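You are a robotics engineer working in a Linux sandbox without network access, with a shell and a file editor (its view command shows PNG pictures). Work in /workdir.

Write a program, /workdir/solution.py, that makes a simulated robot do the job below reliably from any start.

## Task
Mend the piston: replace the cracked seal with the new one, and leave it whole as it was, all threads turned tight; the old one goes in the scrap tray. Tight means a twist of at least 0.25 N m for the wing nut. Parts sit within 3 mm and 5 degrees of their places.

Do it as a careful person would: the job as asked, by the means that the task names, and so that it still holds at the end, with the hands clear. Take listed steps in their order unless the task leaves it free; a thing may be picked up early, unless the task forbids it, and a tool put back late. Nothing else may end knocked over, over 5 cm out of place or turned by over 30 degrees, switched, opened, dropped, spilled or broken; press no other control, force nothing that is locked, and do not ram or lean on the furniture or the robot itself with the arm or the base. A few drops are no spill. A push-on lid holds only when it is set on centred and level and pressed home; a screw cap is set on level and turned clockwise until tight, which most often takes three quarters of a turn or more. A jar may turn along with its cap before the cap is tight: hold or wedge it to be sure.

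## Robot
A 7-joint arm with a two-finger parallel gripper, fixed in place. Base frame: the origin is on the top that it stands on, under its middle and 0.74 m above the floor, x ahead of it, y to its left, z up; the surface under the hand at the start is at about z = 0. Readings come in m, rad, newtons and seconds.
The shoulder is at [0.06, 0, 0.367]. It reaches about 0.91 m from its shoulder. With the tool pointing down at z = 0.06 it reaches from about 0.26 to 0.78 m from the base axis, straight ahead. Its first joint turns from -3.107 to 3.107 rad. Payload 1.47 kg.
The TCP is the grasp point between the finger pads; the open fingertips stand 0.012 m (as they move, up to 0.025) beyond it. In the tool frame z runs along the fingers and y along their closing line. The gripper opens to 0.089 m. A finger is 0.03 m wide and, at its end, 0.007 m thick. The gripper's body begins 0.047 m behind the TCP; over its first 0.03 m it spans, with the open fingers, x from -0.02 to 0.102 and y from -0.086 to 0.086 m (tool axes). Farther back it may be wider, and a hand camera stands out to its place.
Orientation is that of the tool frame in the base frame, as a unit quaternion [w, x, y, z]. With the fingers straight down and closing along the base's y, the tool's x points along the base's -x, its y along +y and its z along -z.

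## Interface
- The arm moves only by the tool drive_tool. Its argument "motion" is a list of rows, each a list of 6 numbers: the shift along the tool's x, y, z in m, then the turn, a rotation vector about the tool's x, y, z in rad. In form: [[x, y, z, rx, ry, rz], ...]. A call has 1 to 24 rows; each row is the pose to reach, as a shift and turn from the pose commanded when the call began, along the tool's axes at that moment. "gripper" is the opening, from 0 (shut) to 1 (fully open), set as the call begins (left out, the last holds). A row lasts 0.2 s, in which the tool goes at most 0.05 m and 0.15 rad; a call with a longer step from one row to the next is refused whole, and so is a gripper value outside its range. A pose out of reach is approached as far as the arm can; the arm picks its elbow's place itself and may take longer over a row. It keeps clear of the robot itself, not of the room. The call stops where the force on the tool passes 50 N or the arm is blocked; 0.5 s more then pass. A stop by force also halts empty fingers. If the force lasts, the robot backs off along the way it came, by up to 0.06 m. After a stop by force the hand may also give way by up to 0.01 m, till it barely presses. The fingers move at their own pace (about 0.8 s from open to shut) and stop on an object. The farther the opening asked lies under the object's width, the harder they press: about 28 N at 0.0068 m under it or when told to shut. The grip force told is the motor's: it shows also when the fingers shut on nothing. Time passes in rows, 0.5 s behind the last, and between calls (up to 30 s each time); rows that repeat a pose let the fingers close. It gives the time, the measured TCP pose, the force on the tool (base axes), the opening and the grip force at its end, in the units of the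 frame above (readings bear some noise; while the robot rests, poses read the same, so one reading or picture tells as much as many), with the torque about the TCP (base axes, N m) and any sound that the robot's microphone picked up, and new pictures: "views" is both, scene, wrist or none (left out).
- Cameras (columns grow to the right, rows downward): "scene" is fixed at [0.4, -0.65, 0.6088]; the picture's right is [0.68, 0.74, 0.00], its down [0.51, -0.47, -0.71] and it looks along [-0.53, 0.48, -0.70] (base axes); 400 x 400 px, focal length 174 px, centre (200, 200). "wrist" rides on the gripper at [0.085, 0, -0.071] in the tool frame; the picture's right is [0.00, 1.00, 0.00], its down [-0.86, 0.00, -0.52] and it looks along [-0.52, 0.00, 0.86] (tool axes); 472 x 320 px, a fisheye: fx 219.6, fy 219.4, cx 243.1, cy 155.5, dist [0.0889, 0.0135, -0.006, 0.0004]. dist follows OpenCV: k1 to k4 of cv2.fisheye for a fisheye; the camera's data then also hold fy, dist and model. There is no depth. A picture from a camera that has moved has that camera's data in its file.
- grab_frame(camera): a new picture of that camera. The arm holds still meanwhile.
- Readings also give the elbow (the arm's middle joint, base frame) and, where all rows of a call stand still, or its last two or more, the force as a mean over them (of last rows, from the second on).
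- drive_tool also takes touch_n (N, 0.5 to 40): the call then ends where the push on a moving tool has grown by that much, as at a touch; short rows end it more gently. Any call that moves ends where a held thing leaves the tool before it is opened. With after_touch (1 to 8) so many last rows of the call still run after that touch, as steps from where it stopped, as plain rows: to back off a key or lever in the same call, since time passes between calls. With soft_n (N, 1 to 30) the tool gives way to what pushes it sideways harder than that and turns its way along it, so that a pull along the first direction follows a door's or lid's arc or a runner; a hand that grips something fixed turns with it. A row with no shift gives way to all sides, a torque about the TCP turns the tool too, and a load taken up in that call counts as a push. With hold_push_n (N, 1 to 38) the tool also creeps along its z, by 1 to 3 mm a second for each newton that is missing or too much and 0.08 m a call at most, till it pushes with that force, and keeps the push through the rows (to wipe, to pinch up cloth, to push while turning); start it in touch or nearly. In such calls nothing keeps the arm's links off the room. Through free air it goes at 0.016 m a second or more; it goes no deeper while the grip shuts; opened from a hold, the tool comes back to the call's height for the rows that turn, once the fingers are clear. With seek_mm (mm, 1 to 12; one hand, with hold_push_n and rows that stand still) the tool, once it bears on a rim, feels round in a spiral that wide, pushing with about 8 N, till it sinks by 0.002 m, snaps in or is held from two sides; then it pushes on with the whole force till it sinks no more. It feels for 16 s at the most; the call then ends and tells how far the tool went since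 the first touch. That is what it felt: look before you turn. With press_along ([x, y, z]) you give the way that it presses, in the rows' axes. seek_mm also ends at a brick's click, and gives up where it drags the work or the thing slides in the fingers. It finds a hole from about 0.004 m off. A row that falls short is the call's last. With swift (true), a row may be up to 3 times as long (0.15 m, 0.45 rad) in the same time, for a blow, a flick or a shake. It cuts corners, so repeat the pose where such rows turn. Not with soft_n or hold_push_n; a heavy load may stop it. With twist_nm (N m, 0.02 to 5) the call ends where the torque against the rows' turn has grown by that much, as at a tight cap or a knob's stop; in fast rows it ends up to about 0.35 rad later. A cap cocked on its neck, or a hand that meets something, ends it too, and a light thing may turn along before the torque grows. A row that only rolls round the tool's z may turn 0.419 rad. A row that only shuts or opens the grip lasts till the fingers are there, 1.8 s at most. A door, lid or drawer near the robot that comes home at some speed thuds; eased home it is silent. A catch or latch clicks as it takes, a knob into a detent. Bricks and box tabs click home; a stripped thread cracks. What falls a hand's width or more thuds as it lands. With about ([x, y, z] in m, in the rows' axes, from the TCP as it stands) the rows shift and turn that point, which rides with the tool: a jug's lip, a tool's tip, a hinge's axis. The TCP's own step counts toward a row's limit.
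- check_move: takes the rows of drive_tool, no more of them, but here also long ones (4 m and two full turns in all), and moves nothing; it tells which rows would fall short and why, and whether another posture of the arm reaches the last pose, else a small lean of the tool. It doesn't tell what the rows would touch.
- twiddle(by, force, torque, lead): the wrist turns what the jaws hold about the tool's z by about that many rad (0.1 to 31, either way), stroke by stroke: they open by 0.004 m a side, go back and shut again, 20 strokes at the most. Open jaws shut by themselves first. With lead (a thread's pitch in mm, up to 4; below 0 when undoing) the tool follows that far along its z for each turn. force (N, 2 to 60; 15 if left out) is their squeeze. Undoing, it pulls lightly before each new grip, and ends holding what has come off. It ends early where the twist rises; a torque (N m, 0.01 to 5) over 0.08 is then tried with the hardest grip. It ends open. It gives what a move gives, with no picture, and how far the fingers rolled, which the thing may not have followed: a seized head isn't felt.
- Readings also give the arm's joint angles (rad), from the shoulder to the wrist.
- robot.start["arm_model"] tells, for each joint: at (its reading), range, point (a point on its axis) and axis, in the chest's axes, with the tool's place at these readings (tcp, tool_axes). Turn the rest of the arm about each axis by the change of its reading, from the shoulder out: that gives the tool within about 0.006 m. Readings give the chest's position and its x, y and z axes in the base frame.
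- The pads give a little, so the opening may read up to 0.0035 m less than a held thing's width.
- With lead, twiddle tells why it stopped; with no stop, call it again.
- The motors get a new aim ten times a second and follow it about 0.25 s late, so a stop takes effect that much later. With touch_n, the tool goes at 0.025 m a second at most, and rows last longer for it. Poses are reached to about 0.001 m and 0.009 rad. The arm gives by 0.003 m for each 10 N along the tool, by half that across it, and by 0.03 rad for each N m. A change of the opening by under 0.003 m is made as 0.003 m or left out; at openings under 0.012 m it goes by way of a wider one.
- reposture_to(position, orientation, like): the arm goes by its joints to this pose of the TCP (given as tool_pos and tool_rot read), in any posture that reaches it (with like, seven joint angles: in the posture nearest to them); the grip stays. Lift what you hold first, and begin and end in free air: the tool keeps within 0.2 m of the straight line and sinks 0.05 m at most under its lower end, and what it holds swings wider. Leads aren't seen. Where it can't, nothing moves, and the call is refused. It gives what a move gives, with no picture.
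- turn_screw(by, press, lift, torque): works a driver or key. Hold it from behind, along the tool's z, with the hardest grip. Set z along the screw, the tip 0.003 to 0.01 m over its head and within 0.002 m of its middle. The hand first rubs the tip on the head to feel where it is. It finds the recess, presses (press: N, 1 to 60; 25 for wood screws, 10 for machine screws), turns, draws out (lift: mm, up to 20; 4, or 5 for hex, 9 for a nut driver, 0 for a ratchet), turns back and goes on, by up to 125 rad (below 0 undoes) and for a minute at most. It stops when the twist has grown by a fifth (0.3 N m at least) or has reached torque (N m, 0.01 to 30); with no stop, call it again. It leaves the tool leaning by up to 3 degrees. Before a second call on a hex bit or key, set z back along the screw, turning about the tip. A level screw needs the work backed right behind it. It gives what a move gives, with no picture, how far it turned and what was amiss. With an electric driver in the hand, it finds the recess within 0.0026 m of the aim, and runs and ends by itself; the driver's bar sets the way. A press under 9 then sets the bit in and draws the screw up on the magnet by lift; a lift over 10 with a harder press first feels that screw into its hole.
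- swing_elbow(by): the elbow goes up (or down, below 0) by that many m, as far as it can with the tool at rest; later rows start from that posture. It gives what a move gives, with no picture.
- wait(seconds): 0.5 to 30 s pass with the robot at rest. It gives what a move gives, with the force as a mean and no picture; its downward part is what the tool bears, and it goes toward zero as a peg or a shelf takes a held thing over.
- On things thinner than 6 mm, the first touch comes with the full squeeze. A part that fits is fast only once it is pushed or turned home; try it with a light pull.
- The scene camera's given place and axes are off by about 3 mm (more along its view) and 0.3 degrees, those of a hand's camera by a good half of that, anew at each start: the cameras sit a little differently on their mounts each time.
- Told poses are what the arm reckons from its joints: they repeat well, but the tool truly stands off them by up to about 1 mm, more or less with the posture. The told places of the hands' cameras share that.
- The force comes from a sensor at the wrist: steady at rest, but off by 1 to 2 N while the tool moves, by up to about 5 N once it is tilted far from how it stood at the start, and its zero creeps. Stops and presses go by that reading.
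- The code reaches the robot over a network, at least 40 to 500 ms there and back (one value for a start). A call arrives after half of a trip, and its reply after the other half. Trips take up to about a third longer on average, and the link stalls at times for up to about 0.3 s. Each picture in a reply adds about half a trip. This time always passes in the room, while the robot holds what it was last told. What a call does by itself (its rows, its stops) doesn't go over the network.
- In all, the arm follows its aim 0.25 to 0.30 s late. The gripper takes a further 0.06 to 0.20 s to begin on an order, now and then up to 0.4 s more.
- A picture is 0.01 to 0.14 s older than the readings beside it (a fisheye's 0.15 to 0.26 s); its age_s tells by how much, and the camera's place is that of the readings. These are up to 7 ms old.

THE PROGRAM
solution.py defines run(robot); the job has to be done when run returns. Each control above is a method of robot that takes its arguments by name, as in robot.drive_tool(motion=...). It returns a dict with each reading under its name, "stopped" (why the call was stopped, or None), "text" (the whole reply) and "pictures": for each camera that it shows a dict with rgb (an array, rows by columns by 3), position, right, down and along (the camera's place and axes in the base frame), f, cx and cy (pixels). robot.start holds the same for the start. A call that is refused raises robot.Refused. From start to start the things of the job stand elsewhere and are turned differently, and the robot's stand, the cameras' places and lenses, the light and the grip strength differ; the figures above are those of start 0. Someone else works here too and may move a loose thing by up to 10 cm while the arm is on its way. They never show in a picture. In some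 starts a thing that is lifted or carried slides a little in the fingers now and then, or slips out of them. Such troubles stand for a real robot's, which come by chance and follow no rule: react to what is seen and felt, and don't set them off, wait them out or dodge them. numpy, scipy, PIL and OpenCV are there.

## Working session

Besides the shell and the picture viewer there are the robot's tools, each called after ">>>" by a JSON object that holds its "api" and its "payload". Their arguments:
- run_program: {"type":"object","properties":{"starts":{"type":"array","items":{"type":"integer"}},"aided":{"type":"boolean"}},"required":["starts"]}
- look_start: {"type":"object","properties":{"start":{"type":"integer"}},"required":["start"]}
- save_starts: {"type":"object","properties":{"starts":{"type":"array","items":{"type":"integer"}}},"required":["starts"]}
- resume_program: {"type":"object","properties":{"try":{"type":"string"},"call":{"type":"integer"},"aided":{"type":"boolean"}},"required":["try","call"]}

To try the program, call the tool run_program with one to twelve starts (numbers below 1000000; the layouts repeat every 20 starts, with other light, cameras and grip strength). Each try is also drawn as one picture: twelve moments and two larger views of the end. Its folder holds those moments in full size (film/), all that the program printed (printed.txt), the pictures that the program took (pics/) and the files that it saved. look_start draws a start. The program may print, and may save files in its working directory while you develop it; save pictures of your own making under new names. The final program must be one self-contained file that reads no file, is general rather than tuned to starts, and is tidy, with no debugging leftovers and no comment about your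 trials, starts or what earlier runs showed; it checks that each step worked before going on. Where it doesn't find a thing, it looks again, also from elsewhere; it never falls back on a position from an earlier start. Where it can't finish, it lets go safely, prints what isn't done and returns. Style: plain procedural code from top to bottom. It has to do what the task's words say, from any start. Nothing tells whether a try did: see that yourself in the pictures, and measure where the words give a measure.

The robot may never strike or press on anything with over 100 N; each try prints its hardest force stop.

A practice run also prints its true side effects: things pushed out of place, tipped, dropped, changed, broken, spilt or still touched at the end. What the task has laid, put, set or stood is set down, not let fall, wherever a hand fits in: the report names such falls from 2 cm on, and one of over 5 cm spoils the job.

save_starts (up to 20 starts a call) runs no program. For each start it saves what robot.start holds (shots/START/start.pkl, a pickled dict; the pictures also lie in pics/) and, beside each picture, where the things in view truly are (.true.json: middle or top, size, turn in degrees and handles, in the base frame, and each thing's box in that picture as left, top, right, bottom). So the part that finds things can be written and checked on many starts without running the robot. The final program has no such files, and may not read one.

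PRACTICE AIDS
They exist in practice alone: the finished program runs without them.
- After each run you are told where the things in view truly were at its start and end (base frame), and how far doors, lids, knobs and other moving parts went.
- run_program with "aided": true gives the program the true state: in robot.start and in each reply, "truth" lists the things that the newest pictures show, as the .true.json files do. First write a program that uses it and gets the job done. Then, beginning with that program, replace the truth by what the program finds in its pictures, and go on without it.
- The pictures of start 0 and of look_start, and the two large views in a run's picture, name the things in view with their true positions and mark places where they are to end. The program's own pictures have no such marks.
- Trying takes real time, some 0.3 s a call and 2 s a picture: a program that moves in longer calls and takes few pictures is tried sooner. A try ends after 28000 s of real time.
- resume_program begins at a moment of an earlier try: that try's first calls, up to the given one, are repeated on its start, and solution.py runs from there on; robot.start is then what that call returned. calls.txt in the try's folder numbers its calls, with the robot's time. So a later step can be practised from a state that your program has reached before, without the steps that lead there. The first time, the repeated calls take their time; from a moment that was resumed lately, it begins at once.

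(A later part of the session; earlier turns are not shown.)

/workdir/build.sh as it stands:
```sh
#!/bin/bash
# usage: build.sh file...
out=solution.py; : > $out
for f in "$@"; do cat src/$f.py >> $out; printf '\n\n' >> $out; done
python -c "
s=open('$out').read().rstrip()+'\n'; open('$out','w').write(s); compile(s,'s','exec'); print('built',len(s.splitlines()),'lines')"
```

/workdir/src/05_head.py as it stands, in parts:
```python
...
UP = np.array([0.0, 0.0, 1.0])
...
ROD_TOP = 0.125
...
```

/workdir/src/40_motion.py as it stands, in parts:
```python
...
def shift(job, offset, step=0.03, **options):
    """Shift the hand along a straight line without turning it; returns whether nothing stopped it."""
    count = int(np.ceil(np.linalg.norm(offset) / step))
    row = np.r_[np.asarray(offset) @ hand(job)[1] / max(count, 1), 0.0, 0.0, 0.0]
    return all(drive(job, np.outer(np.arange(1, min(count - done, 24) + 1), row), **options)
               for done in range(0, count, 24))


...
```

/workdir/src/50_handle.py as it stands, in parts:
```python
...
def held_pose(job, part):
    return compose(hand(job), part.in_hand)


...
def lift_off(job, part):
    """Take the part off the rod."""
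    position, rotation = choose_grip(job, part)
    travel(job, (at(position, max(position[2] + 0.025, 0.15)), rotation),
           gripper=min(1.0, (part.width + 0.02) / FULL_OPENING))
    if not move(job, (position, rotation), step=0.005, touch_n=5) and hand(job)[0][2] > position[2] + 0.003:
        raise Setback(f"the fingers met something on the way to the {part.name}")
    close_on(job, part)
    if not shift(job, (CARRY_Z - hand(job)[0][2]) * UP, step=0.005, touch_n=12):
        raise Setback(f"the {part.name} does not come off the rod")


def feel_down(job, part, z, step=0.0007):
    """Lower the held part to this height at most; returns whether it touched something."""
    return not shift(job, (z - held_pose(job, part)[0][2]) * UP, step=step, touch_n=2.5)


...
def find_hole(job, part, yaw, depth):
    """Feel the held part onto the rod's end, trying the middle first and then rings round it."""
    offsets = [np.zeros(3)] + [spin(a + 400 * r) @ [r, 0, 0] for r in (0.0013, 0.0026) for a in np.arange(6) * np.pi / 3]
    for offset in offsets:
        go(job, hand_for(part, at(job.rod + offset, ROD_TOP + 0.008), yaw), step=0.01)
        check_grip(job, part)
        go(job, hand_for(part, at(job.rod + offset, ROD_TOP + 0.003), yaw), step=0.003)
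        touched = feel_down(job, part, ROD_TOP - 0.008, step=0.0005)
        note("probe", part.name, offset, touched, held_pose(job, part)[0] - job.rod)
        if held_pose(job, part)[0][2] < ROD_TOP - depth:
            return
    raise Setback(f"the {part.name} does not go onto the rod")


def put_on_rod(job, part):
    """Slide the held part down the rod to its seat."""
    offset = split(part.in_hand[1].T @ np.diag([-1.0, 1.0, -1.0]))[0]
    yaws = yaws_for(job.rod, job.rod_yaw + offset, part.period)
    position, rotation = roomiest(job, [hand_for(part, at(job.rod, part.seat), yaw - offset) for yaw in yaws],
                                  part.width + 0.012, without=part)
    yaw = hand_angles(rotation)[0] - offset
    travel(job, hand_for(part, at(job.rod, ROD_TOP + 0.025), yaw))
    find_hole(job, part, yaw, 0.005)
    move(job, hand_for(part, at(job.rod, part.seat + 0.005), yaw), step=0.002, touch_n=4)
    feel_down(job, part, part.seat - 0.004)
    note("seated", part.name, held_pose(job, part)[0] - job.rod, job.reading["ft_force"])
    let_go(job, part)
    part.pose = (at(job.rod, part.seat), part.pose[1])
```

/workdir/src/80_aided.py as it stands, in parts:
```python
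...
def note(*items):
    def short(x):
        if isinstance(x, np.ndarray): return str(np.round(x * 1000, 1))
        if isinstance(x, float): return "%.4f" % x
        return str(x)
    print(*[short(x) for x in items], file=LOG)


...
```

```bash
cd /workdir; python - <<'EOF_PY'
p='src/50_handle.py'; s=open(p).read()
s=s.replace('''def feel_down(job, part, z, step=0.0007):
    """Lower the held part to this height at most; returns whether it touched something."""
    return not shift(job, (z - held_pose(job, part)[0][2]) * UP, step=step, touch_n=2.5)
''','''def feel_down(job, part, z, step=0.0007, force=2.5):
    """Lower the held part to this height at most; returns whether it touched something."""
    return not shift(job, (z - held_pose(job, part)[0][2]) * UP, step=step, touch_n=force)
''')
s=s.replace('''        touched = feel_down(job, part, ROD_TOP - 0.008, step=0.0005)
        note("probe", part.name, offset, touched, held_pose(job, part)[0] - job.rod)
''','''        snug = part is job.parts.new_seal
        touched = feel_down(job, part, ROD_TOP - (0.013 if snug else 0.008), step=0.0005, force=14 if snug else 2.5)
        note("probe", part.name, offset, touched, held_pose(job, part)[0] - job.rod, job.reading["ft_force"])
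''')
s=s.replace('''step=0.002, touch_n=4)
''','''step=0.002, touch_n=6)
    note("sliding", part.name, job.reading["ft_force"])
''')
s=s.replace("touch_n=12):","touch_n=25):")
open(p,'w').write(s)
EOF_PY
./build.sh 05_head 10_shapes 20_fit 40_motion 50_handle 60_nut 80_aided
```

```text
built 893 lines
```

>>> {"api": "run_program", "payload": {"starts": [1,2,3,4,5,6,7,12,17], "aided": true}}

```text
start 1: the program ran to its end; ended at 914 s after 378 calls; force stops 0; side effects: pp nut is still touched; picture: runs/013_start1/film.png
truly, at the start (base frame, m): piston body middle [0.283, -0.424, 0.059], turned 135.0 degrees; seal middle [0.269, -0.282, 0.009], turned -99.0 degrees; spreader middle [0.283, -0.424, 0.082], turned 135.0 degrees; valve weight middle [0.283, -0.424, 0.104], turned 135.0 degrees; wing nut middle [0.283, -0.424, 0.125], turned 135.0 degrees; cracked seal middle [0.283, -0.424, 0.074], turned 135.0 degrees; scrap tray top [0.459, -0.391, 0.004], turned 96.0 degrees; frog middle [0.396, -0.142, 0.038], turned 147.0 degrees
truly, at the end (base frame, m): piston body middle [0.283, -0.424, 0.059], turned 135.0 degrees; seal middle [0.282, -0.424, 0.074], turned -63.0 degrees; spreader middle [0.283, -0.424, 0.082], turned 131.0 degrees; valve weight middle [0.283, -0.425, 0.104], turned 131.0 degrees; wing nut middle [0.283, -0.424, 0.125], turned 123.0 degrees; cracked seal middle [0.46, -0.391, 0.013], turned -159.0 degrees; scrap tray top [0.459, -0.391, 0.004], turned 96.0 degrees; scrap tray middle [0.459, -0.391, 0.016], turned 96.0 degrees; leaflet middle [0.134, -0.7, 0.133], turned 136.0 degrees; frog middle [0.396, -0.142, 0.038], turned 147.0 degrees
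setback the wing nut does not get tight
Traceback (most recent call last):
  File "solution.py", line 890, in run
    work(Spy(robot))
    ~~~~^^^^^^^^^^^^
  File "solution.py", line 881, in work
    attempt(job, part, lambda: f(part))
    ~~~~~~~^^^^^^^^^^^^^^^^^^^^^^^^^^^^
  File "solution.py", line 817, in attempt
    return action()
  File "solution.py", line 881, in <lambda>
    attempt(job, part, lambda: f(part))
                               ~^^^^^^
  File "solution.py", line 877, in fit_back
    screw_on(job) if part is P.nut else put_on_rod(job, part)
    ~~~~~~~~^^^^^
  File "solution.py", line 711, in screw_on
    raise Setback("the wing nut does not get tight")
<run_path>.Setback: the wing nut does not get tight

start 2: the program ran to its end; ended at 811 s after 375 calls; force stops 0; side effects: pp nut is still touched; picture: runs/013_start2/film.png
truly, at the start (base frame, m): seal middle [0.271, -0.346, 0.009], turned 146.0 degrees; spreader middle [0.141, -0.424, 0.082], turned 135.0 degrees; valve weight middle [0.141, -0.424, 0.104], turned 135.0 degrees; wing nut middle [0.141, -0.424, 0.125], turned 135.0 degrees; cracked seal middle [0.141, -0.424, 0.074], turned 135.0 degrees; scrap tray top [0.127, -0.572, 0.004], turned 128.0 degrees; scrap tray middle [0.127, -0.572, 0.016], turned 128.0 degrees
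truly, at the end (base frame, m): piston body middle [0.141, -0.424, 0.059], turned 135.0 degrees; seal middle [0.142, -0.423, 0.074], turned 118.0 degrees; spreader middle [0.141, -0.424, 0.082], turned 133.0 degrees; valve weight middle [0.141, -0.425, 0.104], turned 129.0 degrees; wing nut middle [0.141, -0.424, 0.125], turned 129.0 degrees; cracked seal middle [0.126, -0.572, 0.013], turned 68.0 degrees; scrap tray top [0.127, -0.572, 0.004], turned 128.0 degrees; scrap tray middle [0.127, -0.572, 0.016], turned 128.0 degrees; frog middle [0.255, -0.141, 0.038], turned 147.0 degrees; leaflet middle [-0.065, -0.69, 0.133], turned 143.0 degrees
setback the valve weight does not come off the rod
setback the wing nut does not get tight
Traceback (most recent call last):
  File "solution.py", line 890, in run
    work(Spy(robot))
    ~~~~^^^^^^^^^^^^
  File "solution.py", line 881, in work
    attempt(job, part, lambda: f(part))
    ~~~~~~~^^^^^^^^^^^^^^^^^^^^^^^^^^^^
  File "solution.py", line 817, in attempt
    return action()
  File "solution.py", line 881, in <lambda>
    attempt(job, part, lambda: f(part))
                               ~^^^^^^
  File "solution.py", line 877, in fit_back
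    screw_on(job) if part is P.nut else put_on_rod(job, part)
    ~~~~~~~~^^^^^
  File "solution.py", line 711, in screw_on
    raise Setback("the wing nut does not get tight")
<run_path>.Setback: the wing nut does not get tight

start 3: the program ran to its end; ended at 876 s after 363 calls; force stops 0; side effects: pp nut is still touched; picture: runs/013_start3/film.png
truly, at the start (base frame, m): seal middle [0.251, 0.235, 0.009], turned -157.0 degrees; spreader middle [0.45, 0.1, 0.082], turned -180.0 degrees; valve weight middle [0.45, 0.1, 0.104], turned -180.0 degrees; wing nut middle [0.45, 0.1, 0.125], turned -180.0 degrees; cracked seal middle [0.45, 0.1, 0.074], turned -180.0 degrees; scrap tray top [0.648, 0.15, 0.004], turned 173.0 degrees; leaflet middle [0.384, -0.147, 0.133], turned -169.0 degrees; scrap tray middle [0.648, 0.15, 0.016], turned 173.0 degrees
truly, at the end (base frame, m): piston body middle [0.45, 0.1, 0.059], turned 180.0 degrees; seal middle [0.449, 0.1, 0.074], turned 165.0 degrees; spreader middle [0.45, 0.1, 0.082], turned 179.0 degrees; valve weight middle [0.45, 0.1, 0.104], turned 180.0 degrees; wing nut middle [0.45, 0.1, 0.125], turned 171.0 degrees; cracked seal middle [0.648, 0.15, 0.013], turned -112.0 degrees; scrap tray top [0.648, 0.15, 0.004], turned 173.0 degrees; scrap tray middle [0.648, 0.15, 0.016], turned 173.0 degrees; leaflet middle [0.384, -0.147, 0.133], turned -169.0 degrees; frog middle [0.33, 0.38, 0.038], turned -168.0 degrees
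setback the wing nut does not get tight
Traceback (most recent call last):
  File "solution.py", line 890, in run
    work(Spy(robot))
    ~~~~^^^^^^^^^^^^
  File "solution.py", line 881, in work
    attempt(job, part, lambda: f(part))
    ~~~~~~~^^^^^^^^^^^^^^^^^^^^^^^^^^^^
  File "solution.py", line 817, in attempt
    return action()
  File "solution.py", line 881, in <lambda>
    attempt(job, part, lambda: f(part))
                               ~^^^^^^
  File "solution.py", line 877, in fit_back
    screw_on(job) if part is P.nut else put_on_rod(job, part)
    ~~~~~~~~^^^^^
  File "solution.py", line 711, in screw_on
    raise Setback("the wing nut does not get tight")
<run_path>.Setback: the wing nut does not get tight

start 4: the program ran to its end; ended at 498 s after 280 calls; force stops 0; side effects: pp nut is still touched; picture: runs/013_start4/film.png
truly, at the start (base frame, m): seal middle [0.222, -0.255, 0.009], turned 176.0 degrees; spreader middle [0.35, -0.2, 0.082], turned -180.0 degrees; valve weight middle [0.35, -0.2, 0.104], turned -180.0 degrees; wing nut middle [0.35, -0.2, 0.125], turned -180.0 degrees; cracked seal middle [0.35, -0.2, 0.074], turned -180.0 degrees; scrap tray top [0.512, -0.25, 0.004], turned 153.0 degrees; leaflet middle [0.36, -0.494, 0.133], turned 173.0 degrees; scrap tray middle [0.512, -0.25, 0.016], turned 153.0 degrees
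truly, at the end (base frame, m): piston body middle [0.35, -0.2, 0.059], turned 180.0 degrees; seal middle [0.349, -0.199, 0.076], turned -166.0 degrees; spreader middle [0.35, -0.201, 0.084], turned 180.0 degrees; valve weight middle [0.35, -0.2, 0.105], turned -180.0 degrees; wing nut middle [0.357, -0.199, 0.138], turned -173.0 degrees; cracked seal middle [0.512, -0.25, 0.013], turned 93.0 degrees; scrap tray top [0.512, -0.25, 0.004], turned 153.0 degrees; scrap tray middle [0.512, -0.25, 0.016], turned 153.0 degrees; leaflet middle [0.36, -0.494, 0.133], turned 173.0 degrees; frog middle [0.23, 0.08, 0.038], turned -168.0 degrees
setback the wing nut does not go onto the rod
tion.py", line 881, in work
    attempt(job, part, lambda: f(part))
    ~~~~~~~^^^^^^^^^^^^^^^^^^^^^^^^^^^^
  File "solution.py", line 817, in attempt
    return action()
  File "solution.py", line 881, in <lambda>
    attempt(job, part, lambda: f(part))
                               ~^^^^^^
  File "solution.py", line 877, in fit_back
    screw_on(job) if part is P.nut else put_on_rod(job, part)
    ~~~~~~~~^^^^^
  File "solution.py", line 690, in screw_on
    find_hole(job, nut, yaw, 0.002)
    ~~~~~~~~~^^^^^^^^^^^^^^^^^^^^^^
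  File "solution.py", line 612, in find_hole
    raise Setback(f"the {part.name} does not go onto the rod")
<run_path>.Setback: the wing nut does not go onto the rod

start 5: the program ran to its end; ended at 746 s after 364 calls; force stops 0; side effects: pp nut is still touched; picture: runs/013_start5/film.png
truly, at the start (base frame, m): seal middle [0.078, -0.275, 0.009], turned -29.0 degrees; spreader middle [0.177, -0.248, 0.082], turned 135.0 degrees; valve weight middle [0.177, -0.248, 0.104], turned 135.0 degrees; wing nut middle [0.177, -0.248, 0.125], turned 135.0 degrees; cracked seal middle [0.177, -0.248, 0.074], turned 135.0 degrees; scrap tray top [0.289, -0.399, 0.004], turned 131.0 degrees; scrap tray middle [0.289, -0.399, 0.016], turned 131.0 degrees; leaflet middle [0.038, -0.536, 0.133], turned 150.0 degrees
truly, at the end (base frame, m): piston body middle [0.177, -0.248, 0.059], turned 135.0 degrees; seal middle [0.177, -0.247, 0.074], turned 42.0 degrees; spreader middle [0.177, -0.248, 0.082], turned 132.0 degrees; valve weight middle [0.178, -0.248, 0.104], turned 131.0 degrees; wing nut middle [0.177, -0.248, 0.125], turned 118.0 degrees; cracked seal middle [0.291, -0.398, 0.013], turned 56.0 degrees; scrap tray top [0.289, -0.399, 0.004], turned 131.0 degrees; scrap tray middle [0.289, -0.399, 0.016], turned 131.0 degrees; leaflet middle [0.038, -0.536, 0.133], turned 150.0 degrees; frog middle [0.29, 0.035, 0.038], turned 147.0 degrees
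setback the wing nut does not get tight
Traceback (most recent call last):
  File "solution.py", line 890, in run
    work(Spy(robot))
    ~~~~^^^^^^^^^^^^
  File "solution.py", line 881, in work
    attempt(job, part, lambda: f(part))
    ~~~~~~~^^^^^^^^^^^^^^^^^^^^^^^^^^^^
  File "solution.py", line 817, in attempt
    return action()
  File "solution.py", line 881, in <lambda>
    attempt(job, part, lambda: f(part))
                               ~^^^^^^
  File "solution.py", line 877, in fit_back
    screw_on(job) if part is P.nut else put_on_rod(job, part)
    ~~~~~~~~^^^^^
  File "solution.py", line 711, in screw_on
    raise Setback("the wing nut does not get tight")
<run_path>.Setback: the wing nut does not get tight

start 6: the program ran to its end; ended at 280 s after 135 calls; force stops 0; side effects: none; picture: runs/013_start6/film.png
truly, at the start (base frame, m): seal middle [0.285, -0.313, 0.009], turned 106.0 degrees; spreader middle [0.177, -0.389, 0.082], turned 135.0 degrees; valve weight middle [0.177, -0.389, 0.104], turned 135.0 degrees; wing nut middle [0.177, -0.389, 0.125], turned 135.0 degrees; cracked seal middle [0.177, -0.389, 0.074], turned 135.0 degrees; scrap tray top [0.407, -0.412, 0.004], turned 165.0 degrees; leaflet middle [0.055, -0.566, 0.133], turned 139.0 degrees; scrap tray middle [0.407, -0.412, 0.016], turned 165.0 degrees
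truly, at the end (base frame, m): seal middle [0.285, -0.313, 0.009], turned 106.0 degrees; spreader middle [0.177, -0.389, 0.083], turned 135.0 degrees; valve weight middle [0.177, -0.389, 0.104], turned 135.0 degrees; wing nut middle [0.155, -0.457, 0.013], turned -69.0 degrees; cracked seal middle [0.177, -0.389, 0.075], turned 135.0 degrees; scrap tray top [0.407, -0.412, 0.004], turned 165.0 degrees; scrap tray middle [0.407, -0.412, 0.016], turned 165.0 degrees; leaflet middle [0.055, -0.566, 0.133], turned 139.0 degrees
setback the hand did not get where it was sent
setback the fingers met something on the way to the wing nut
setback the fingers met something on the way to the wing nut
setback the fingers met something on the way to the wing nut
Traceback (most recent call last):
  File "solution.py", line 890, in run
    work(Spy(robot))
    ~~~~^^^^^^^^^^^^
  File "solution.py", line 881, in work
    attempt(job, part, lambda: f(part))
    ~~~~~~~^^^^^^^^^^^^^^^^^^^^^^^^^^^^
  File "solution.py", line 828, in attempt
    raise RuntimeError("too many")
RuntimeError: too many

start 7: the program ran to its end; ended at 786 s after 362 calls; force stops 0; side effects: pp nut is still touched; picture: runs/013_start7/film.png
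truly, at the start (base frame, m): seal middle [0.068, -0.438, 0.009], turned 66.0 degrees; spreader middle [0.141, -0.495, 0.082], turned 135.0 degrees; valve weight middle [0.141, -0.495, 0.104], turned 135.0 degrees; wing nut middle [0.141, -0.495, 0.125], turned 135.0 degrees; cracked seal middle [0.141, -0.495, 0.074], turned 135.0 degrees; scrap tray top [0.316, -0.634, 0.004], turned 121.0 degrees; frog middle [0.255, -0.212, 0.038], turned 147.0 degrees
truly, at the end (base frame, m): piston body middle [0.141, -0.495, 0.059], turned 135.0 degrees; seal middle [0.141, -0.494, 0.074], turned -167.0 degrees; spreader middle [0.142, -0.495, 0.082], turned 132.0 degrees; valve weight middle [0.141, -0.495, 0.104], turned 118.0 degrees; wing nut middle [0.141, -0.495, 0.125], turned 129.0 degrees; cracked seal middle [0.316, -0.634, 0.013], turned 61.0 degrees; scrap tray top [0.316, -0.634, 0.004], turned 121.0 degrees; leaflet middle [-0.028, -0.685, 0.133], turned 131.0 degrees; scrap tray middle [0.316, -0.634, 0.016], turned 121.0 degrees; frog middle [0.255, -0.212, 0.038], turned 147.0 degrees
setback the wing nut does not get tight
Traceback (most recent call last):
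  File "solution.py", line 890, in run
    work(Spy(robot))
    ~~~~^^^^^^^^^^^^
  File "solution.py", line 881, in work
    attempt(job, part, lambda: f(part))
    ~~~~~~~^^^^^^^^^^^^^^^^^^^^^^^^^^^^
  File "solution.py", line 817, in attempt
    return action()
  File "solution.py", line 881, in <lambda>
    attempt(job, part, lambda: f(part))
                               ~^^^^^^
  File "solution.py", line 877, in fit_back
    screw_on(job) if part is P.nut else put_on_rod(job, part)
    ~~~~~~~~^^^^^
  File "solution.py", line 711, in screw_on
    raise Setback("the wing nut does not get tight")
<run_path>.Setback: the wing nut does not get tight

start 12: the program ran to its end; ended at 789 s after 380 calls; force stops 0; side effects: pp nut is still touched; picture: runs/013_start12/film.png
truly, at the start (base frame, m): piston body middle [0.3, -0.2, 0.059], turned -180.0 degrees; seal middle [0.244, -0.025, 0.009], turned -71.0 degrees; spreader middle [0.3, -0.2, 0.082], turned -180.0 degrees; valve weight middle [0.3, -0.2, 0.104], turned -180.0 degrees; wing nut middle [0.3, -0.2, 0.125], turned -180.0 degrees; cracked seal middle [0.3, -0.2, 0.074], turned -180.0 degrees; scrap tray top [0.473, -0.061, 0.004], turned 170.0 degrees; leaflet middle [0.275, -0.411, 0.133], turned 178.0 degrees
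truly, at the end (base frame, m): piston body middle [0.3, -0.2, 0.059], turned 180.0 degrees; seal middle [0.299, -0.2, 0.074], turned -107.0 degrees; spreader middle [0.3, -0.2, 0.082], turned 178.0 degrees; valve weight middle [0.3, -0.201, 0.104], turned 164.0 degrees; wing nut middle [0.3, -0.2, 0.125], turned 177.0 degrees; cracked seal middle [0.474, -0.061, 0.013], turned -55.0 degrees; scrap tray top [0.473, -0.061, 0.004], turned 170.0 degrees; leaflet middle [0.275, -0.411, 0.133], turned 178.0 degrees; scrap tray middle [0.473, -0.061, 0.016], turned 170.0 degrees; frog middle [0.18, 0.08, 0.038], turned -168.0 degrees
setback the wing nut does not get tight
Traceback (most recent call last):
  File "solution.py", line 890, in run
    work(Spy(robot))
    ~~~~^^^^^^^^^^^^
  File "solution.py", line 881, in work
    attempt(job, part, lambda: f(part))
    ~~~~~~~^^^^^^^^^^^^^^^^^^^^^^^^^^^^
  File "solution.py", line 817, in attempt
    return action()
  File "solution.py", line 881, in <lambda>
    attempt(job, part, lambda: f(part))
                               ~^^^^^^
  File "solution.py", line 877, in fit_back
    screw_on(job) if part is P.nut else put_on_rod(job, part)
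    ~~~~~~~~^^^^^
  File "solution.py", line 711, in screw_on
    raise Setback("the wing nut does not get tight")
<run_path>.Setback: the wing nut does not get tight

start 17: the program ran to its end; ended at 308 s after 144 calls; force stops 0; side effects: pp worn is still touched; picture: runs/013_start17/film.png
truly, at the start (base frame, m): piston body middle [0.212, -0.495, 0.059], turned 135.0 degrees; seal middle [0.234, -0.386, 0.009], turned 138.0 degrees; spreader middle [0.212, -0.495, 0.082], turned 135.0 degrees; valve weight middle [0.212, -0.495, 0.104], turned 135.0 degrees; wing nut middle [0.212, -0.495, 0.125], turned 135.0 degrees; cracked seal middle [0.212, -0.495, 0.074], turned 135.0 degrees; scrap tray top [0.42, -0.648, 0.004], turned 116.0 degrees; leaflet middle [0.094, -0.719, 0.133], turned 139.0 degrees
truly, at the end (base frame, m): piston body middle [0.212, -0.495, 0.059], turned 135.0 degrees; seal middle [0.234, -0.386, 0.009], turned 138.0 degrees; spreader middle [0.212, -0.306, 0.013], turned 150.0 degrees; valve weight middle [0.137, -0.366, 0.009], turned 135.0 degrees; wing nut middle [0.342, -0.496, 0.013], turned 93.0 degrees; cracked seal middle [0.403, -0.633, 0.168], turned -131.0 degrees; scrap tray top [0.42, -0.648, 0.004], turned 116.0 degrees; scrap tray middle [0.42, -0.648, 0.016], turned 116.0 degrees; leaflet middle [0.094, -0.719, 0.133], turned 139.0 degrees
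setback the hand did not get where it was sent
 "solution.py", line 873, in scrap
    set_down(job, part, at(tray[0], TRAY_FLOOR), yaws_for(tray[0], split(tray[1])[0] + np.pi / 2, np.pi))
    ~~~~~~~~^^^^^^^^^^^^^^^^^^^^^^^^^^^^^^^^^^^^^^^^^^^^^^^^^^^^^^^^^^^^^^^^^^^^^^^^^^^^^^^^^^^^^^^^^^^^^
  File "solution.py", line 589, in set_down
    travel(job, (position + 0.03 * UP, rotation))
    ~~~~~~^^^^^^^^^^^^^^^^^^^^^^^^^^^^^^^^^^^^^^^
  File "solution.py", line 415, in travel
    go(job, (at(pose[0], height), pose[1]), **options)
    ~~^^^^^^^^^^^^^^^^^^^^^^^^^^^^^^^^^^^^^^^^^^^^^^^^
  File "solution.py", line 374, in go
    raise Setback("the hand did not get where it was sent")
<run_path>.Setback: the hand did not get where it was sent
```

```bash
cd /workdir; grep -E -B3 -A0 "^tight|^do up" runs/013_start1/log.txt | grep -v "^--" | grep -v truth | sed -n '38,85p' | cut -c1-175; for s in 1 2 3 4 5 7 12; do echo $s; grep -E "^probe|^sliding|^seated" runs/013_start$s/log.txt | cut -c1-110 | head -12; done
```

```text
   #304 drive 754.3 [ 282.3 -424.4  142.1] y-169 0.0212 [-1.1, 2.5, 0.4] -0.02 
   #305 drive 762.4 [ 283.4 -424.   141.8] y10 0.0212 [2.1, 2.0, 0.1] 0.02 
do up 0.1132 0.0212 [-0.01, -0.12, 0.02] [2.1, 2.0, 0.1] True
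   #310 drive 781.1 [ 282.6 -423.8  140.6] y109 0.0216 [0.3, 2.7, 0.3] 0.0 
   #311 drive 786.9 [ 283.4 -424.2  140.3] y28 0.0216 [1.1, 3.8, 0.7] 0.02 
   #312 drive 788.8 [ 283.5 -424.2  140.3] y10 0.0216 [1.5, 2.6, -0.2] 0.0 
do up 0.1124 0.0216 [0.03, -0.09, 0.0] [1.5, 2.6, -0.2] True
   #315 drive 797.3 [ 282.6 -425.1  140. ] y-170 0.0637 [-0.4, 0.2, 0.0] -0.03 
   #316 drive 799.1 [ 282.6 -424.2  139.9] y-170 0.0216 [-0.8, 2.9, 0.6] -0.02 
   #317 drive 805.1 [ 282.7 -424.1  140.2] y139 0.0212 [-0.2, 1.5, 0.1] -0.11 stopped in row 16: the torque grew by the amount asked; the commanded pose is now the measured on
do up 0.1122 0.0212 [-0.04, -0.14, -0.11] [-0.2, 1.5, 0.1] False
   #318 drive 812.1 [ 282.9 -424.2  140.7] y130 0.0212 [-0.2, 0.2, 0.5] 0.1 
   #319 wait 813.6 [ 282.9 -424.2  140.7] y130 0.0212 [-0.3, 0.3, 0.5] 0.08 
tight 0.0212 [-0.06, -0.02, 0.08] [-0.3, 0.3, 0.5]
   #320 drive 818.6 [ 283.  -424.3  141. ] y121 0.0212 [-1.0, 0.9, 2.8] 0.15 
   #321 wait 820.0 [ 283.  -424.3  141. ] y121 0.0212 [-1.1, 0.8, 2.8] 0.1 
tight 0.0212 [0.01, -0.07, 0.1] [-1.1, 0.8, 2.8]
   #322 drive 825.0 [ 282.9 -424.6  141.6] y112 0.0209 [0.5, 0.4, 3.2] 0.14 
   #323 wait 826.5 [ 282.9 -424.6  141.6] y112 0.0209 [0.5, 0.4, 3.1] 0.08 
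tight 0.0209 [-0.01, -0.03, 0.08] [0.5, 0.4, 3.1]
   #324 drive 833.9 [ 282.8 -424.4  141.8] y103 0.0209 [0.5, -0.1, 3.2] 0.18 
   #325 wait 835.3 [ 282.8 -424.4  141.8] y103 0.0209 [0.7, 0.0, 3.2] 0.07 
tight 0.0209 [0.04, -0.01, 0.07] [0.7, 0.0, 3.2]
   #326 drive 838.4 [ 282.8 -424.4  141.8] y100 0.0209 [1.4, -0.9, 0.6] -0.14 stopped in row 7: the torque grew by the amount asked; the commanded pose is now the measured one
   #327 wait 839.9 [ 282.8 -424.4  141.8] y100 0.0209 [0.6, -0.2, 0.3] -0.08 
tight 0.0209 [-0.02, 0.06, -0.08] [0.6, -0.2, 0.3]
   #328 drive 841.4 [ 282.9 -424.4  141.8] y100 0.0209 [0.5, -0.1, 0.2] -0.15 stopped in row 3: the torque grew by the amount asked; the commanded pose is now the measured one
   #329 wait 842.9 [ 282.9 -424.4  141.8] y100 0.0209 [0.3, 0.0, 0.2] -0.1 
tight 0.0209 [-0.03, 0.06, -0.1] [0.3, 0.0, 0.2]
   #330 drive 844.3 [ 282.9 -424.4  141.8] y100 0.0209 [0.3, -0.1, 0.1] 0.06 stopped in row 3: the torque grew by the amount asked; the commanded pose is now the measured one
   #331 wait 845.7 [ 282.9 -424.4  141.8] y100 0.0209 [-0.1, -0.2, 0.2] 0.06 
tight 0.0209 [0.01, 0.02, 0.06] [-0.1, -0.2, 0.2]
   #332 drive 847.5 [ 282.9 -424.4  141.9] y99 0.0209 [0.3, -0.1, 0.3] 0.06 stopped in row 4: the torque grew by the amount asked; the commanded pose is now the measured one
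   #333 wait 849.0 [ 282.9 -424.4  141.9] y99 0.0209 [0.2, -0.2, 0.1] 0.02 
tight 0.0209 [-0.02, 0.04, 0.02] [0.2, -0.2, 0.1]
   #334 drive 850.4 [ 282.9 -424.4  141.9] y99 0.0209 [0.0, 0.1, 0.1] -0.12 stopped in row 3: the torque grew by the amount asked; the commanded pose is now the measured one
   #335 wait 851.9 [ 282.9 -424.4  141.9] y99 0.0209 [-0.1, -0.1, 0.1] -0.09 
tight 0.0209 [0.02, -0.06, -0.09] [-0.1, -0.1, 0.1]
   #336 drive 853.5 [ 282.9 -424.4  141.9] y99 0.0209 [0.1, 0.4, 0.1] -0.06 stopped in row 4: the torque grew by the amount asked; the commanded pose is now the measured one
   #337 wait 854.9 [ 282.9 -424.4  141.9] y99 0.0209 [0.0, 0.0, -0.1] -0.08 
tight 0.0209 [0.04, -0.07, -0.08] [0.0, 0.0, -0.1]
   #338 drive 856.4 [ 282.9 -424.4  141.9] y99 0.0209 [0.0, -0.1, 0.1] 0.02 stopped in row 3: the torque grew by the amount asked; the commanded pose is now the measured one
   #339 wait 857.8 [ 283.  -424.4  141.9] y99 0.0209 [-0.1, 0.1, 0.1] -0.06 
tight 0.0209 [0.01, 0.01, -0.06] [-0.1, 0.1, 0.1]
   #340 drive 859.2 [ 282.9 -424.4  141.9] y99 0.0209 [0.2, 0.2, 0.3] -0.1 stopped in row 3: the torque grew by the amount asked; the commanded pose is now the measured one
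   #341 wait 860.8 [ 283.  -424.4  141.9] y99 0.0209 [-0.1, 0.1, 0.0] -0.08 
tight 0.0209 [0.0, -0.05, -0.08] [-0.1, 0.1, 0.0]
   #342 drive 862.1 [ 283.  -424.4  142. ] y99 0.0209 [-0.1, 0.1, 0.1] -0.1 stopped in row 3: the torque grew by the amount asked; the commanded pose is now the measured one
1
probe seal [0. 0. 0.] False [  0.5  -0.8 117.2] [-0.8, 3.4, 8.9]
sliding seal [-0.2, -0.9, 7.5]
seated seal [ 0.2 -0.5 67.7] [-0.1, 0.2, -0.2]
probe spreader [0. 0. 0.] False [ -0.2   0.3 116.9] [-0.6, 0.8, -1.0]
sliding spreader [-0.6, 0.6, -0.9]
seated spreader [ 0.2 -0.2 71.2] [-0.6, 0.4, 0.5]
probe valve weight [0. 0. 0.] False [1.00e-01 4.00e-01 1.17e+02] [-0.7, 0.7, -0.4]
sliding valve weight [-0.4, 1.0, -0.2]
seated valve weight [ 0.3 -0.1 97.3] [-0.7, 0.6, 0.3]
probe wing nut [0. 0. 0.] True [-1.000e-01 -6.000e-01  1.242e+02] [-0.7, 1.1, 0.3]
probe wing nut [1.1 0.6 0. ] True [  0.3   1.  123.7] [-1.3, 0.3, 0.6]
probe wing nut [0.  1.3 0. ] True [ -0.8   1.  121. ] [-1.1, -0.9, -0.9]
2
probe seal [0. 0. 0.] False [  0.4  -2.1 116.3] [-0.1, 1.5, 8.9]
sliding seal [1.1, -2.4, 8.1]
seated seal [ 0.2  0.1 66.6] [0.2, -1.0, -3.5]
probe spreader [0. 0. 0.] False [  0.    0.  116.8] [0.1, -0.3, -1.2]
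sliding spreader [0.0, -0.3, -1.4]
seated spreader [-0.3  0.1 70.2] [0.2, -0.5, -0.2]
probe valve weight [0. 0. 0.] False [1.000e-01 1.000e-01 1.175e+02] [-0.1, -0.4, -0.8]
sliding valve weight [-0.1, 0.1, -0.7]
seated valve weight [ 0.2 -0.1 96.2] [0.0, 0.1, 0.2]
probe wing nut [0. 0. 0.] True [-1.000e-01  1.000e-01  1.216e+02] [0.5, -0.6, 0.0]
3
probe seal [0. 0. 0.] False [  0.9   0.5 113.9] [0.2, 1.1, 3.6]
sliding seal [1.4, 0.3, 3.8]
seated seal [ 0.1  0.1 66.2] [0.5, 0.1, 0.5]
probe spreader [0. 0. 0.] False [ -0.5   0.6 117.6] [0.7, -0.4, -1.2]
sliding spreader [0.6, -0.2, -1.0]
seated spreader [ 1.2 -0.3 69.5] [0.4, -0.2, 0.0]
probe valve weight [0. 0. 0.] False [1.00e-01 5.00e-01 1.17e+02] [0.9, -0.3, -0.4]
sliding valve weight [0.6, -0.2, 0.0]
seated valve weight [-0.3  0.  95.3] [0.2, 0.0, 0.4]
probe wing nut [0. 0. 0.] True [  0.3  -0.2 121.9] [-0.5, -0.9, 0.2]
4
probe seal [0. 0. 0.] False [  1.4  -0.8 116.1] [-1.3, 1.0, 8.3]
sliding seal [1.2, -0.5, 7.3]
seated seal [-0.  -0.2 67.2] [2.4, -0.1, -1.4]
probe spreader [0. 0. 0.] False [1.000e-01 4.000e-01 1.171e+02] [0.0, 0.7, -1.2]
sliding spreader [0.2, 0.5, -1.2]
seated spreader [ 0.  -0.7 70.8] [0.1, 0.4, 0.2]
probe valve weight [0. 0. 0.] False [5.000e-01 1.000e-01 1.168e+02] [0.2, 1.0, -0.5]
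sliding valve weight [0.2, 0.9, -0.8]
seated valve weight [ 0.5 -0.3 96.5] [0.1, 0.7, 0.5]
probe wing nut [0. 0. 0.] True [ -0.3   0.  125.7] [0.4, 0.8, 0.4]
probe wing nut [1.1 0.6 0. ] True [  1.5   0.2 125.7] [0.2, 0.5, 0.4]
probe wing nut [0.  1.3 0. ] True [ -0.    1.6 125.6] [-0.1, 0.8, 0.5]
5
probe seal [0. 0. 0.] False [  0.9  -1.2 115.5] [-0.1, 1.1, 7.9]
sliding seal [0.4, -0.6, 7.7]
seated seal [-0.   0.2 67.9] [1.5, -2.2, -1.4]
probe spreader [0. 0. 0.] False [-1.000e-01 -2.000e-01  1.164e+02] [-0.2, 0.0, -1.0]
sliding spreader [-0.4, -0.1, -1.1]
seated spreader [ 0.2 -0.6 71.7] [-0.1, 0.1, 0.4]
probe valve weight [0. 0. 0.] False [-2.000e-01  1.000e-01  1.169e+02] [-0.3, 0.1, -0.6]
sliding valve weight [0.4, -0.2, -1.1]
seated valve weight [ 0.3 -0.4 97.5] [0.0, 0.3, 1.0]
probe wing nut [0. 0. 0.] True [-1.000e-01 -9.000e-01  1.245e+02] [0.1, 0.3, 0.2]
probe wing nut [1.1 0.6 0. ] True [  0.5   0.4 125.3] [-0.9, -0.5, -0.6]
probe wing nut [0.  1.3 0. ] True [-1.000e-01  4.000e-01  1.226e+02] [-2.0, -0.9, 0.5]
7
probe seal [0. 0. 0.] False [  0.6  -0.3 114.7] [-0.7, -0.6, 4.9]
sliding seal [-0.7, -1.1, 4.3]
seated seal [ 0.1  0.5 67.5] [-0.7, -0.9, -2.5]
probe spreader [0. 0. 0.] False [ -0.3   0.3 117. ] [-0.3, 0.0, -0.5]
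sliding spreader [-0.2, 0.1, -0.5]
seated spreader [ 0.1 -0.5 70.7] [-0.1, 0.3, 0.9]
probe valve weight [0. 0. 0.] False [ -0.7   0.3 116.4] [-0.7, -0.2, 0.1]
sliding valve weight [-0.4, -0.1, -0.2]
seated valve weight [-0.   0.1 96.7] [-0.4, 0.4, 1.2]
probe wing nut [0. 0. 0.] True [  0.4  -0.3 121.9] [-0.8, -0.3, 0.5]
12
probe seal [0. 0. 0.] False [  0.9  -0.2 115. ] [-1.7, -0.2, 6.5]
sliding seal [0.8, -0.5, 5.8]
seated seal [-0.3 -0.1 66.8] [1.0, -2.3, -0.6]
probe spreader [0. 0. 0.] False [-1.000e-01 -0.000e+00  1.173e+02] [-0.1, -0.3, -1.6]
sliding spreader [-0.1, -0.3, -1.3]
seated spreader [ 0.2  0.4 70. ] [0.4, -0.1, 0.0]
probe valve weight [0. 0. 0.] False [  0.5  -0.  116.7] [0.0, 0.1, -0.7]
sliding valve weight [0.2, 0.1, -0.9]
seated valve weight [-0.4 -0.6 96.2] [0.0, 0.1, 0.1]
probe wing nut [0. 0. 0.] True [-2.000e-01 -1.000e-01  1.246e+02] [-0.3, -0.1, 0.2]
probe wing nut [1.1 0.6 0. ] True [  2.1   0.2 125.7] [0.3, -0.2, 0.4]
probe wing nut [0.  1.3 0. ] True [  0.7   1.7 125.8] [0.0, -0.2, 0.4]
```

```bash
cd /workdir; for s in 4 12; do echo == $s; sed -n '/fit_back wing nut/,$p' runs/013_start$s/log.txt | grep -v "^   #" | head -19 | cut -c1-130; done; echo; sed -n '/park wing nut/,$p' runs/013_start6/log.txt | grep -v "^undo" | awk '/truth/{f=1} f' | head -24 | cut -c1-200; echo; grep -B8 -A8 SETBACK runs/013_start2/log.txt | head -24 | cut -c1-200
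```

```text
== 4
===== fit_back wing nut
refit wing nut [346.1 -90.1   0. ] 131.1646 0.3057
      truth wing nut [0.348, -0.092, 0.013] 139.0000 0 [ 2.4 -0.4 14.7]
in hand wing nut [-0.2  0.  27.7] [2.  0.1 0.8] 0.2440
      truth wing nut [0.346, -0.092, 0.17] 139.0000 0 [ 2.8  0.3 14.7]
      truth wing nut [0.354, -0.201, 0.17] -173.0000 0 [ 2.6 -0.1 15.3]
      truth wing nut [0.352, -0.199, 0.163] -173.0000 0 [ 2.6 -0.3 14.8]
      truth wing nut [0.353, -0.2, 0.145] -173.0000 1 [ 2.3 -0.2 15.1]
check wing nut [-0.4 -0.   0.5] [-0.   0.2  0. ] 0.1431
      truth wing nut [0.352, -0.2, 0.141] -173.0000 0 [ 2.4 -0.  14.7]
      truth wing nut [0.353, -0.2, 0.139] -173.0000 0 [ 3.1 -0.1 14.4]
probe wing nut [0. 0. 0.] True [ -0.3   0.  125.7] [0.4, 0.8, 0.4]
      truth wing nut [0.354, -0.199, 0.146] -173.0000 1 [ 2.4 -0.2 14.4]
check wing nut [ 0.1 -0.1  0.1] [ 0.   5.3 -0. ] 0.1662
      truth wing nut [0.354, -0.2, 0.141] -173.0000 0 [ 2.5  0.  14.7]
      truth wing nut [0.354, -0.2, 0.138] -173.0000 1 [ 2.3  0.  15.4]
probe wing nut [1.1 0.6 0. ] True [  1.5   0.2 125.7] [0.2, 0.5, 0.4]
      truth wing nut [0.353, -0.199, 0.146] -173.0000 2 [ 3.   0.1 14.9]
check wing nut [ 0.8  0.  -0.5] [ 0.  14.6  0. ] 0.1425
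== 12
===== fit_back wing nut
refit wing nut [ 424.6 -165.3    0. ] 86.5855 0.3073
      truth wing nut [0.425, -0.167, 0.013] 94.0000 1 [ 1.7  0.3 15.3]
in hand wing nut [ 0.1  0.  28.3] [ 1.4  0.  -0.1] 0.1874
      truth wing nut [0.424, -0.166, 0.17] 94.0000 1 [ 1.4  0.7 15.3]
      truth wing nut [0.301, -0.2, 0.168] -173.0000 1 [ 1.8  0.1 15.6]
      truth wing nut [0.302, -0.2, 0.163] -172.0000 1 [ 1.6  0.5 15.9]
      truth wing nut [0.302, -0.2, 0.146] -172.0000 1 [ 1.1  0.3 15.8]
check wing nut [-0.5  0.   0.7] [-0.  25.7  0. ] 0.1544
      truth wing nut [0.301, -0.2, 0.14] -172.0000 1 [ 1.1  0.4 15.8]
      truth wing nut [0.302, -0.2, 0.137] -172.0000 1 [ 1.9  0.1 15.9]
probe wing nut [0. 0. 0.] True [-2.000e-01 -1.000e-01  1.246e+02] [-0.3, -0.1, 0.2]
      truth wing nut [0.303, -0.199, 0.145] -172.0000 1 [ 1.2  0.2 16.2]
check wing nut [-0.4  0.1  0.6] [-0.  29.1 -0. ] 0.1572
      truth wing nut [0.303, -0.2, 0.14] -172.0000 1 [ 0.8  0.1 15.9]
probe wing nut [1.1 0.6 0. ] True [  2.1   0.2 125.7] [0.3, -0.2, 0.4]
      truth wing nut [0.3, -0.199, 0.145] -172.0000 1 [ 1.2  0.3 16.1]
check wing nut [-0.5 -0.   0.7] [-0.  15.2  0. ] 0.1446
      truth wing nut [0.303, -0.199, 0.142] -172.0000 1 [ 1.7  0.7 15.4]

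      truth wing nut [0.177, -0.389, 0.135] -171.0000 0 [ 0.   0.  14.6]
   #85 drive 204.7 [ 176.7 -388.7  153.9] y-146 0.0216 [0.0, -0.2, -0.9] 0.0 
      truth wing nut [0.176, -0.389, 0.139] -171.0000 0 [-0.8 -0.2 14.9]
   #86 drive 205.5 [ 176.7 -388.6  154.7] y-146 0.0216 [-0.1, -0.1, -0.9] -0.01 
   #87 drive 206.3 [ 176.7 -388.6  154.7] y-146 0.0216 [-0.1, -0.2, -0.9] -0.01 
in hand wing nut [-0.1  0.  29.5] [-0.3 -0.2 -1.5] 0.1630
   #88 drive 207.4 [ 176.7 -388.1  184.9] y-146 0.0216 [-0.4, -0.1, -0.9] -0.01 
      truth wing nut [0.176, -0.388, 0.17] -171.0000 0 [-0.6 -0.5 14.9]
   #89 drive 209.3 [ 225.9 -438.   185.1] y164 0.0 [0.0, -0.2, -0.5] 0.0 stopped in row 7: the held thing left the tool; the commanded pose is now the measured one
      truth wing nut [0.155, -0.457, 0.013] -69.0000 0 
SETBACK the hand did not get where it was sent
   #90 drive 210.1 [ 226.  -438.   185.1] y164 0.0 [-0.1, -0.3, -0.4] 0.0 
   #91 drive 212.0 [ 226.  -438.   185.1] y164 0.0888 [0.0, -0.2, -0.5] 0.0 
FIND wing nut
   #92 drive 214.0 [ 226.3 -438.   379.6] y164 0.0885 [-0.1, 0.0, -0.5] 0.0 
   #93 drive 217.0 [  81.4 -519.3  380.9] y92 0.0888 [-0.1, -0.3, -0.7] -0.01 
   #94 drive 217.8 [  81.3 -519.4  380.9] y92 0.0888 [-0.1, -0.3, -0.7] -0.01 
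   #95 drive 220.1 [ 328.1 -445.3  379.8] y121 0.0888 [0.1, -0.2, -0.8] 0.0 
   #96 drive 220.9 [ 327.9 -445.2  379.5] y121 0.0888 [-0.1, -0.5, -0.7] 0.01 
   #97 drive 223.2 [ 154.4 -456.1  184.7] y111 0.0888 [-0.1, -0.3, -0.6] 0.0 
   #98 drive 224.6 [ 155.9 -457.8   78.9] y111 0.0888 [0.1, 0.0, -0.5] 0.01 
   #99 drive 225.4 [ 155.8 -457.3   78.6] y111 0.0888 [0.0, -0.1, -0.6] 0.01 
refit wing nut [ 155.  -456.6    0. ] -69.1388 0.6352
   #100 drive 226.9 [ 154.8 -456.9   52.5] y111 0.0408 [0.1, -0.1, -0.4] 0.01 

   #102 repos 248.1 [ 175.4 -299.8  249.9] y105 0.0883 [0.0, -0.1, 0.2] 0.02 
   #103 drive 249.8 [ 141.4 -424.9  185.7] y105 0.046 [0.1, -0.2, 0.1] 0.01 
   #104 drive 250.8 [ 141.6 -424.8  154.7] y105 0.046 [-0.1, -0.3, 0.0] 0.02 
   #105 drive 252.5 [ 141.9 -424.   129.9] y105 0.046 [0.1, -0.2, 0.0] 0.02 
   #106 drive 254.4 [ 141.7 -424.1  129.9] y105 0.026 [0.0, 0.0, 0.0] 0.02 
   #107 drive 255.4 [ 141.7 -424.1  129.9] y105 0.026 [-0.1, -0.1, 0.1] 0.02 
in hand valve weight [ 0.4  0.  34.9] [-0.3 -0.  -0. ] 0.4319
   #108 drive 257.1 [ 141.3 -423.5  144.4] y105 0.0097 [-0.2, 0.2, -0.2] 0.01 stopped in row 5: the held thing left the tool; the commanded pose is now the measured one
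SETBACK the valve weight does not come off the rod
   #109 drive 258.1 [ 141.3 -423.5  144.4] y105 0.0097 [0.2, -0.3, -0.2] 0.03 
   #110 drive 259.9 [ 141.3 -423.6  144.4] y105 0.0887 [-0.1, -0.2, 0.0] 0.01 
   #111 drive 261.0 [ 141.6 -422.7  184.8] y105 0.0887 [-0.2, -0.1, -0.4] 0.0 
FIND valve weight
   #112 drive 263.3 [ 141.5 -423.2  380.8] y105 0.0887 [-0.3, -0.1, -0.1] 0.01 
   #113 drive 265.3 [  28.2 -519.3  379. ] y87 0.0887 [-0.2, 0.0, 0.1] 0.0 
   #114 drive 266.2 [  28.2 -519.2  379.1] y87 0.0887 [-0.3, 0.4, -0.1] 0.01 
   #115 drive 269.5 [ 281.7 -471.6  380.2] y115 0.0887 [-0.3, 0.0, -0.1] 0.0 
--
   #371 wait 806.1 [ 141.6 -424.5  142.1] y103 0.0207 [-0.3, -0.7, -0.1] 0.09 
tight 0.0207 [0.08, -0.09, 0.09] [-0.3, -0.7, -0.1]
   #372 drive 807.4 [ 141.6 -424.5  142.1] y103 0.0207 [0.0, -0.6, -0.3] -0.05 stopped in row 3: the torque grew by the amount asked; the commanded pose is now the measured one
   #373 wait 808.6 [ 141.6 -424.5  142.1] y103 0.0207 [-0.5, -0.7, -0.3] 0.02 
tight 0.0207 [0.09, -0.18, 0.02] [-0.5, -0.7, -0.3]
   #374 drive 809.9 [ 141.6 -424.5  142.1] y102 0.0207 [-0.1, -0.2, -0.1] -0.02 stopped in row 4: the torque grew by the amount asked; the commanded pose is now the measured one
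```

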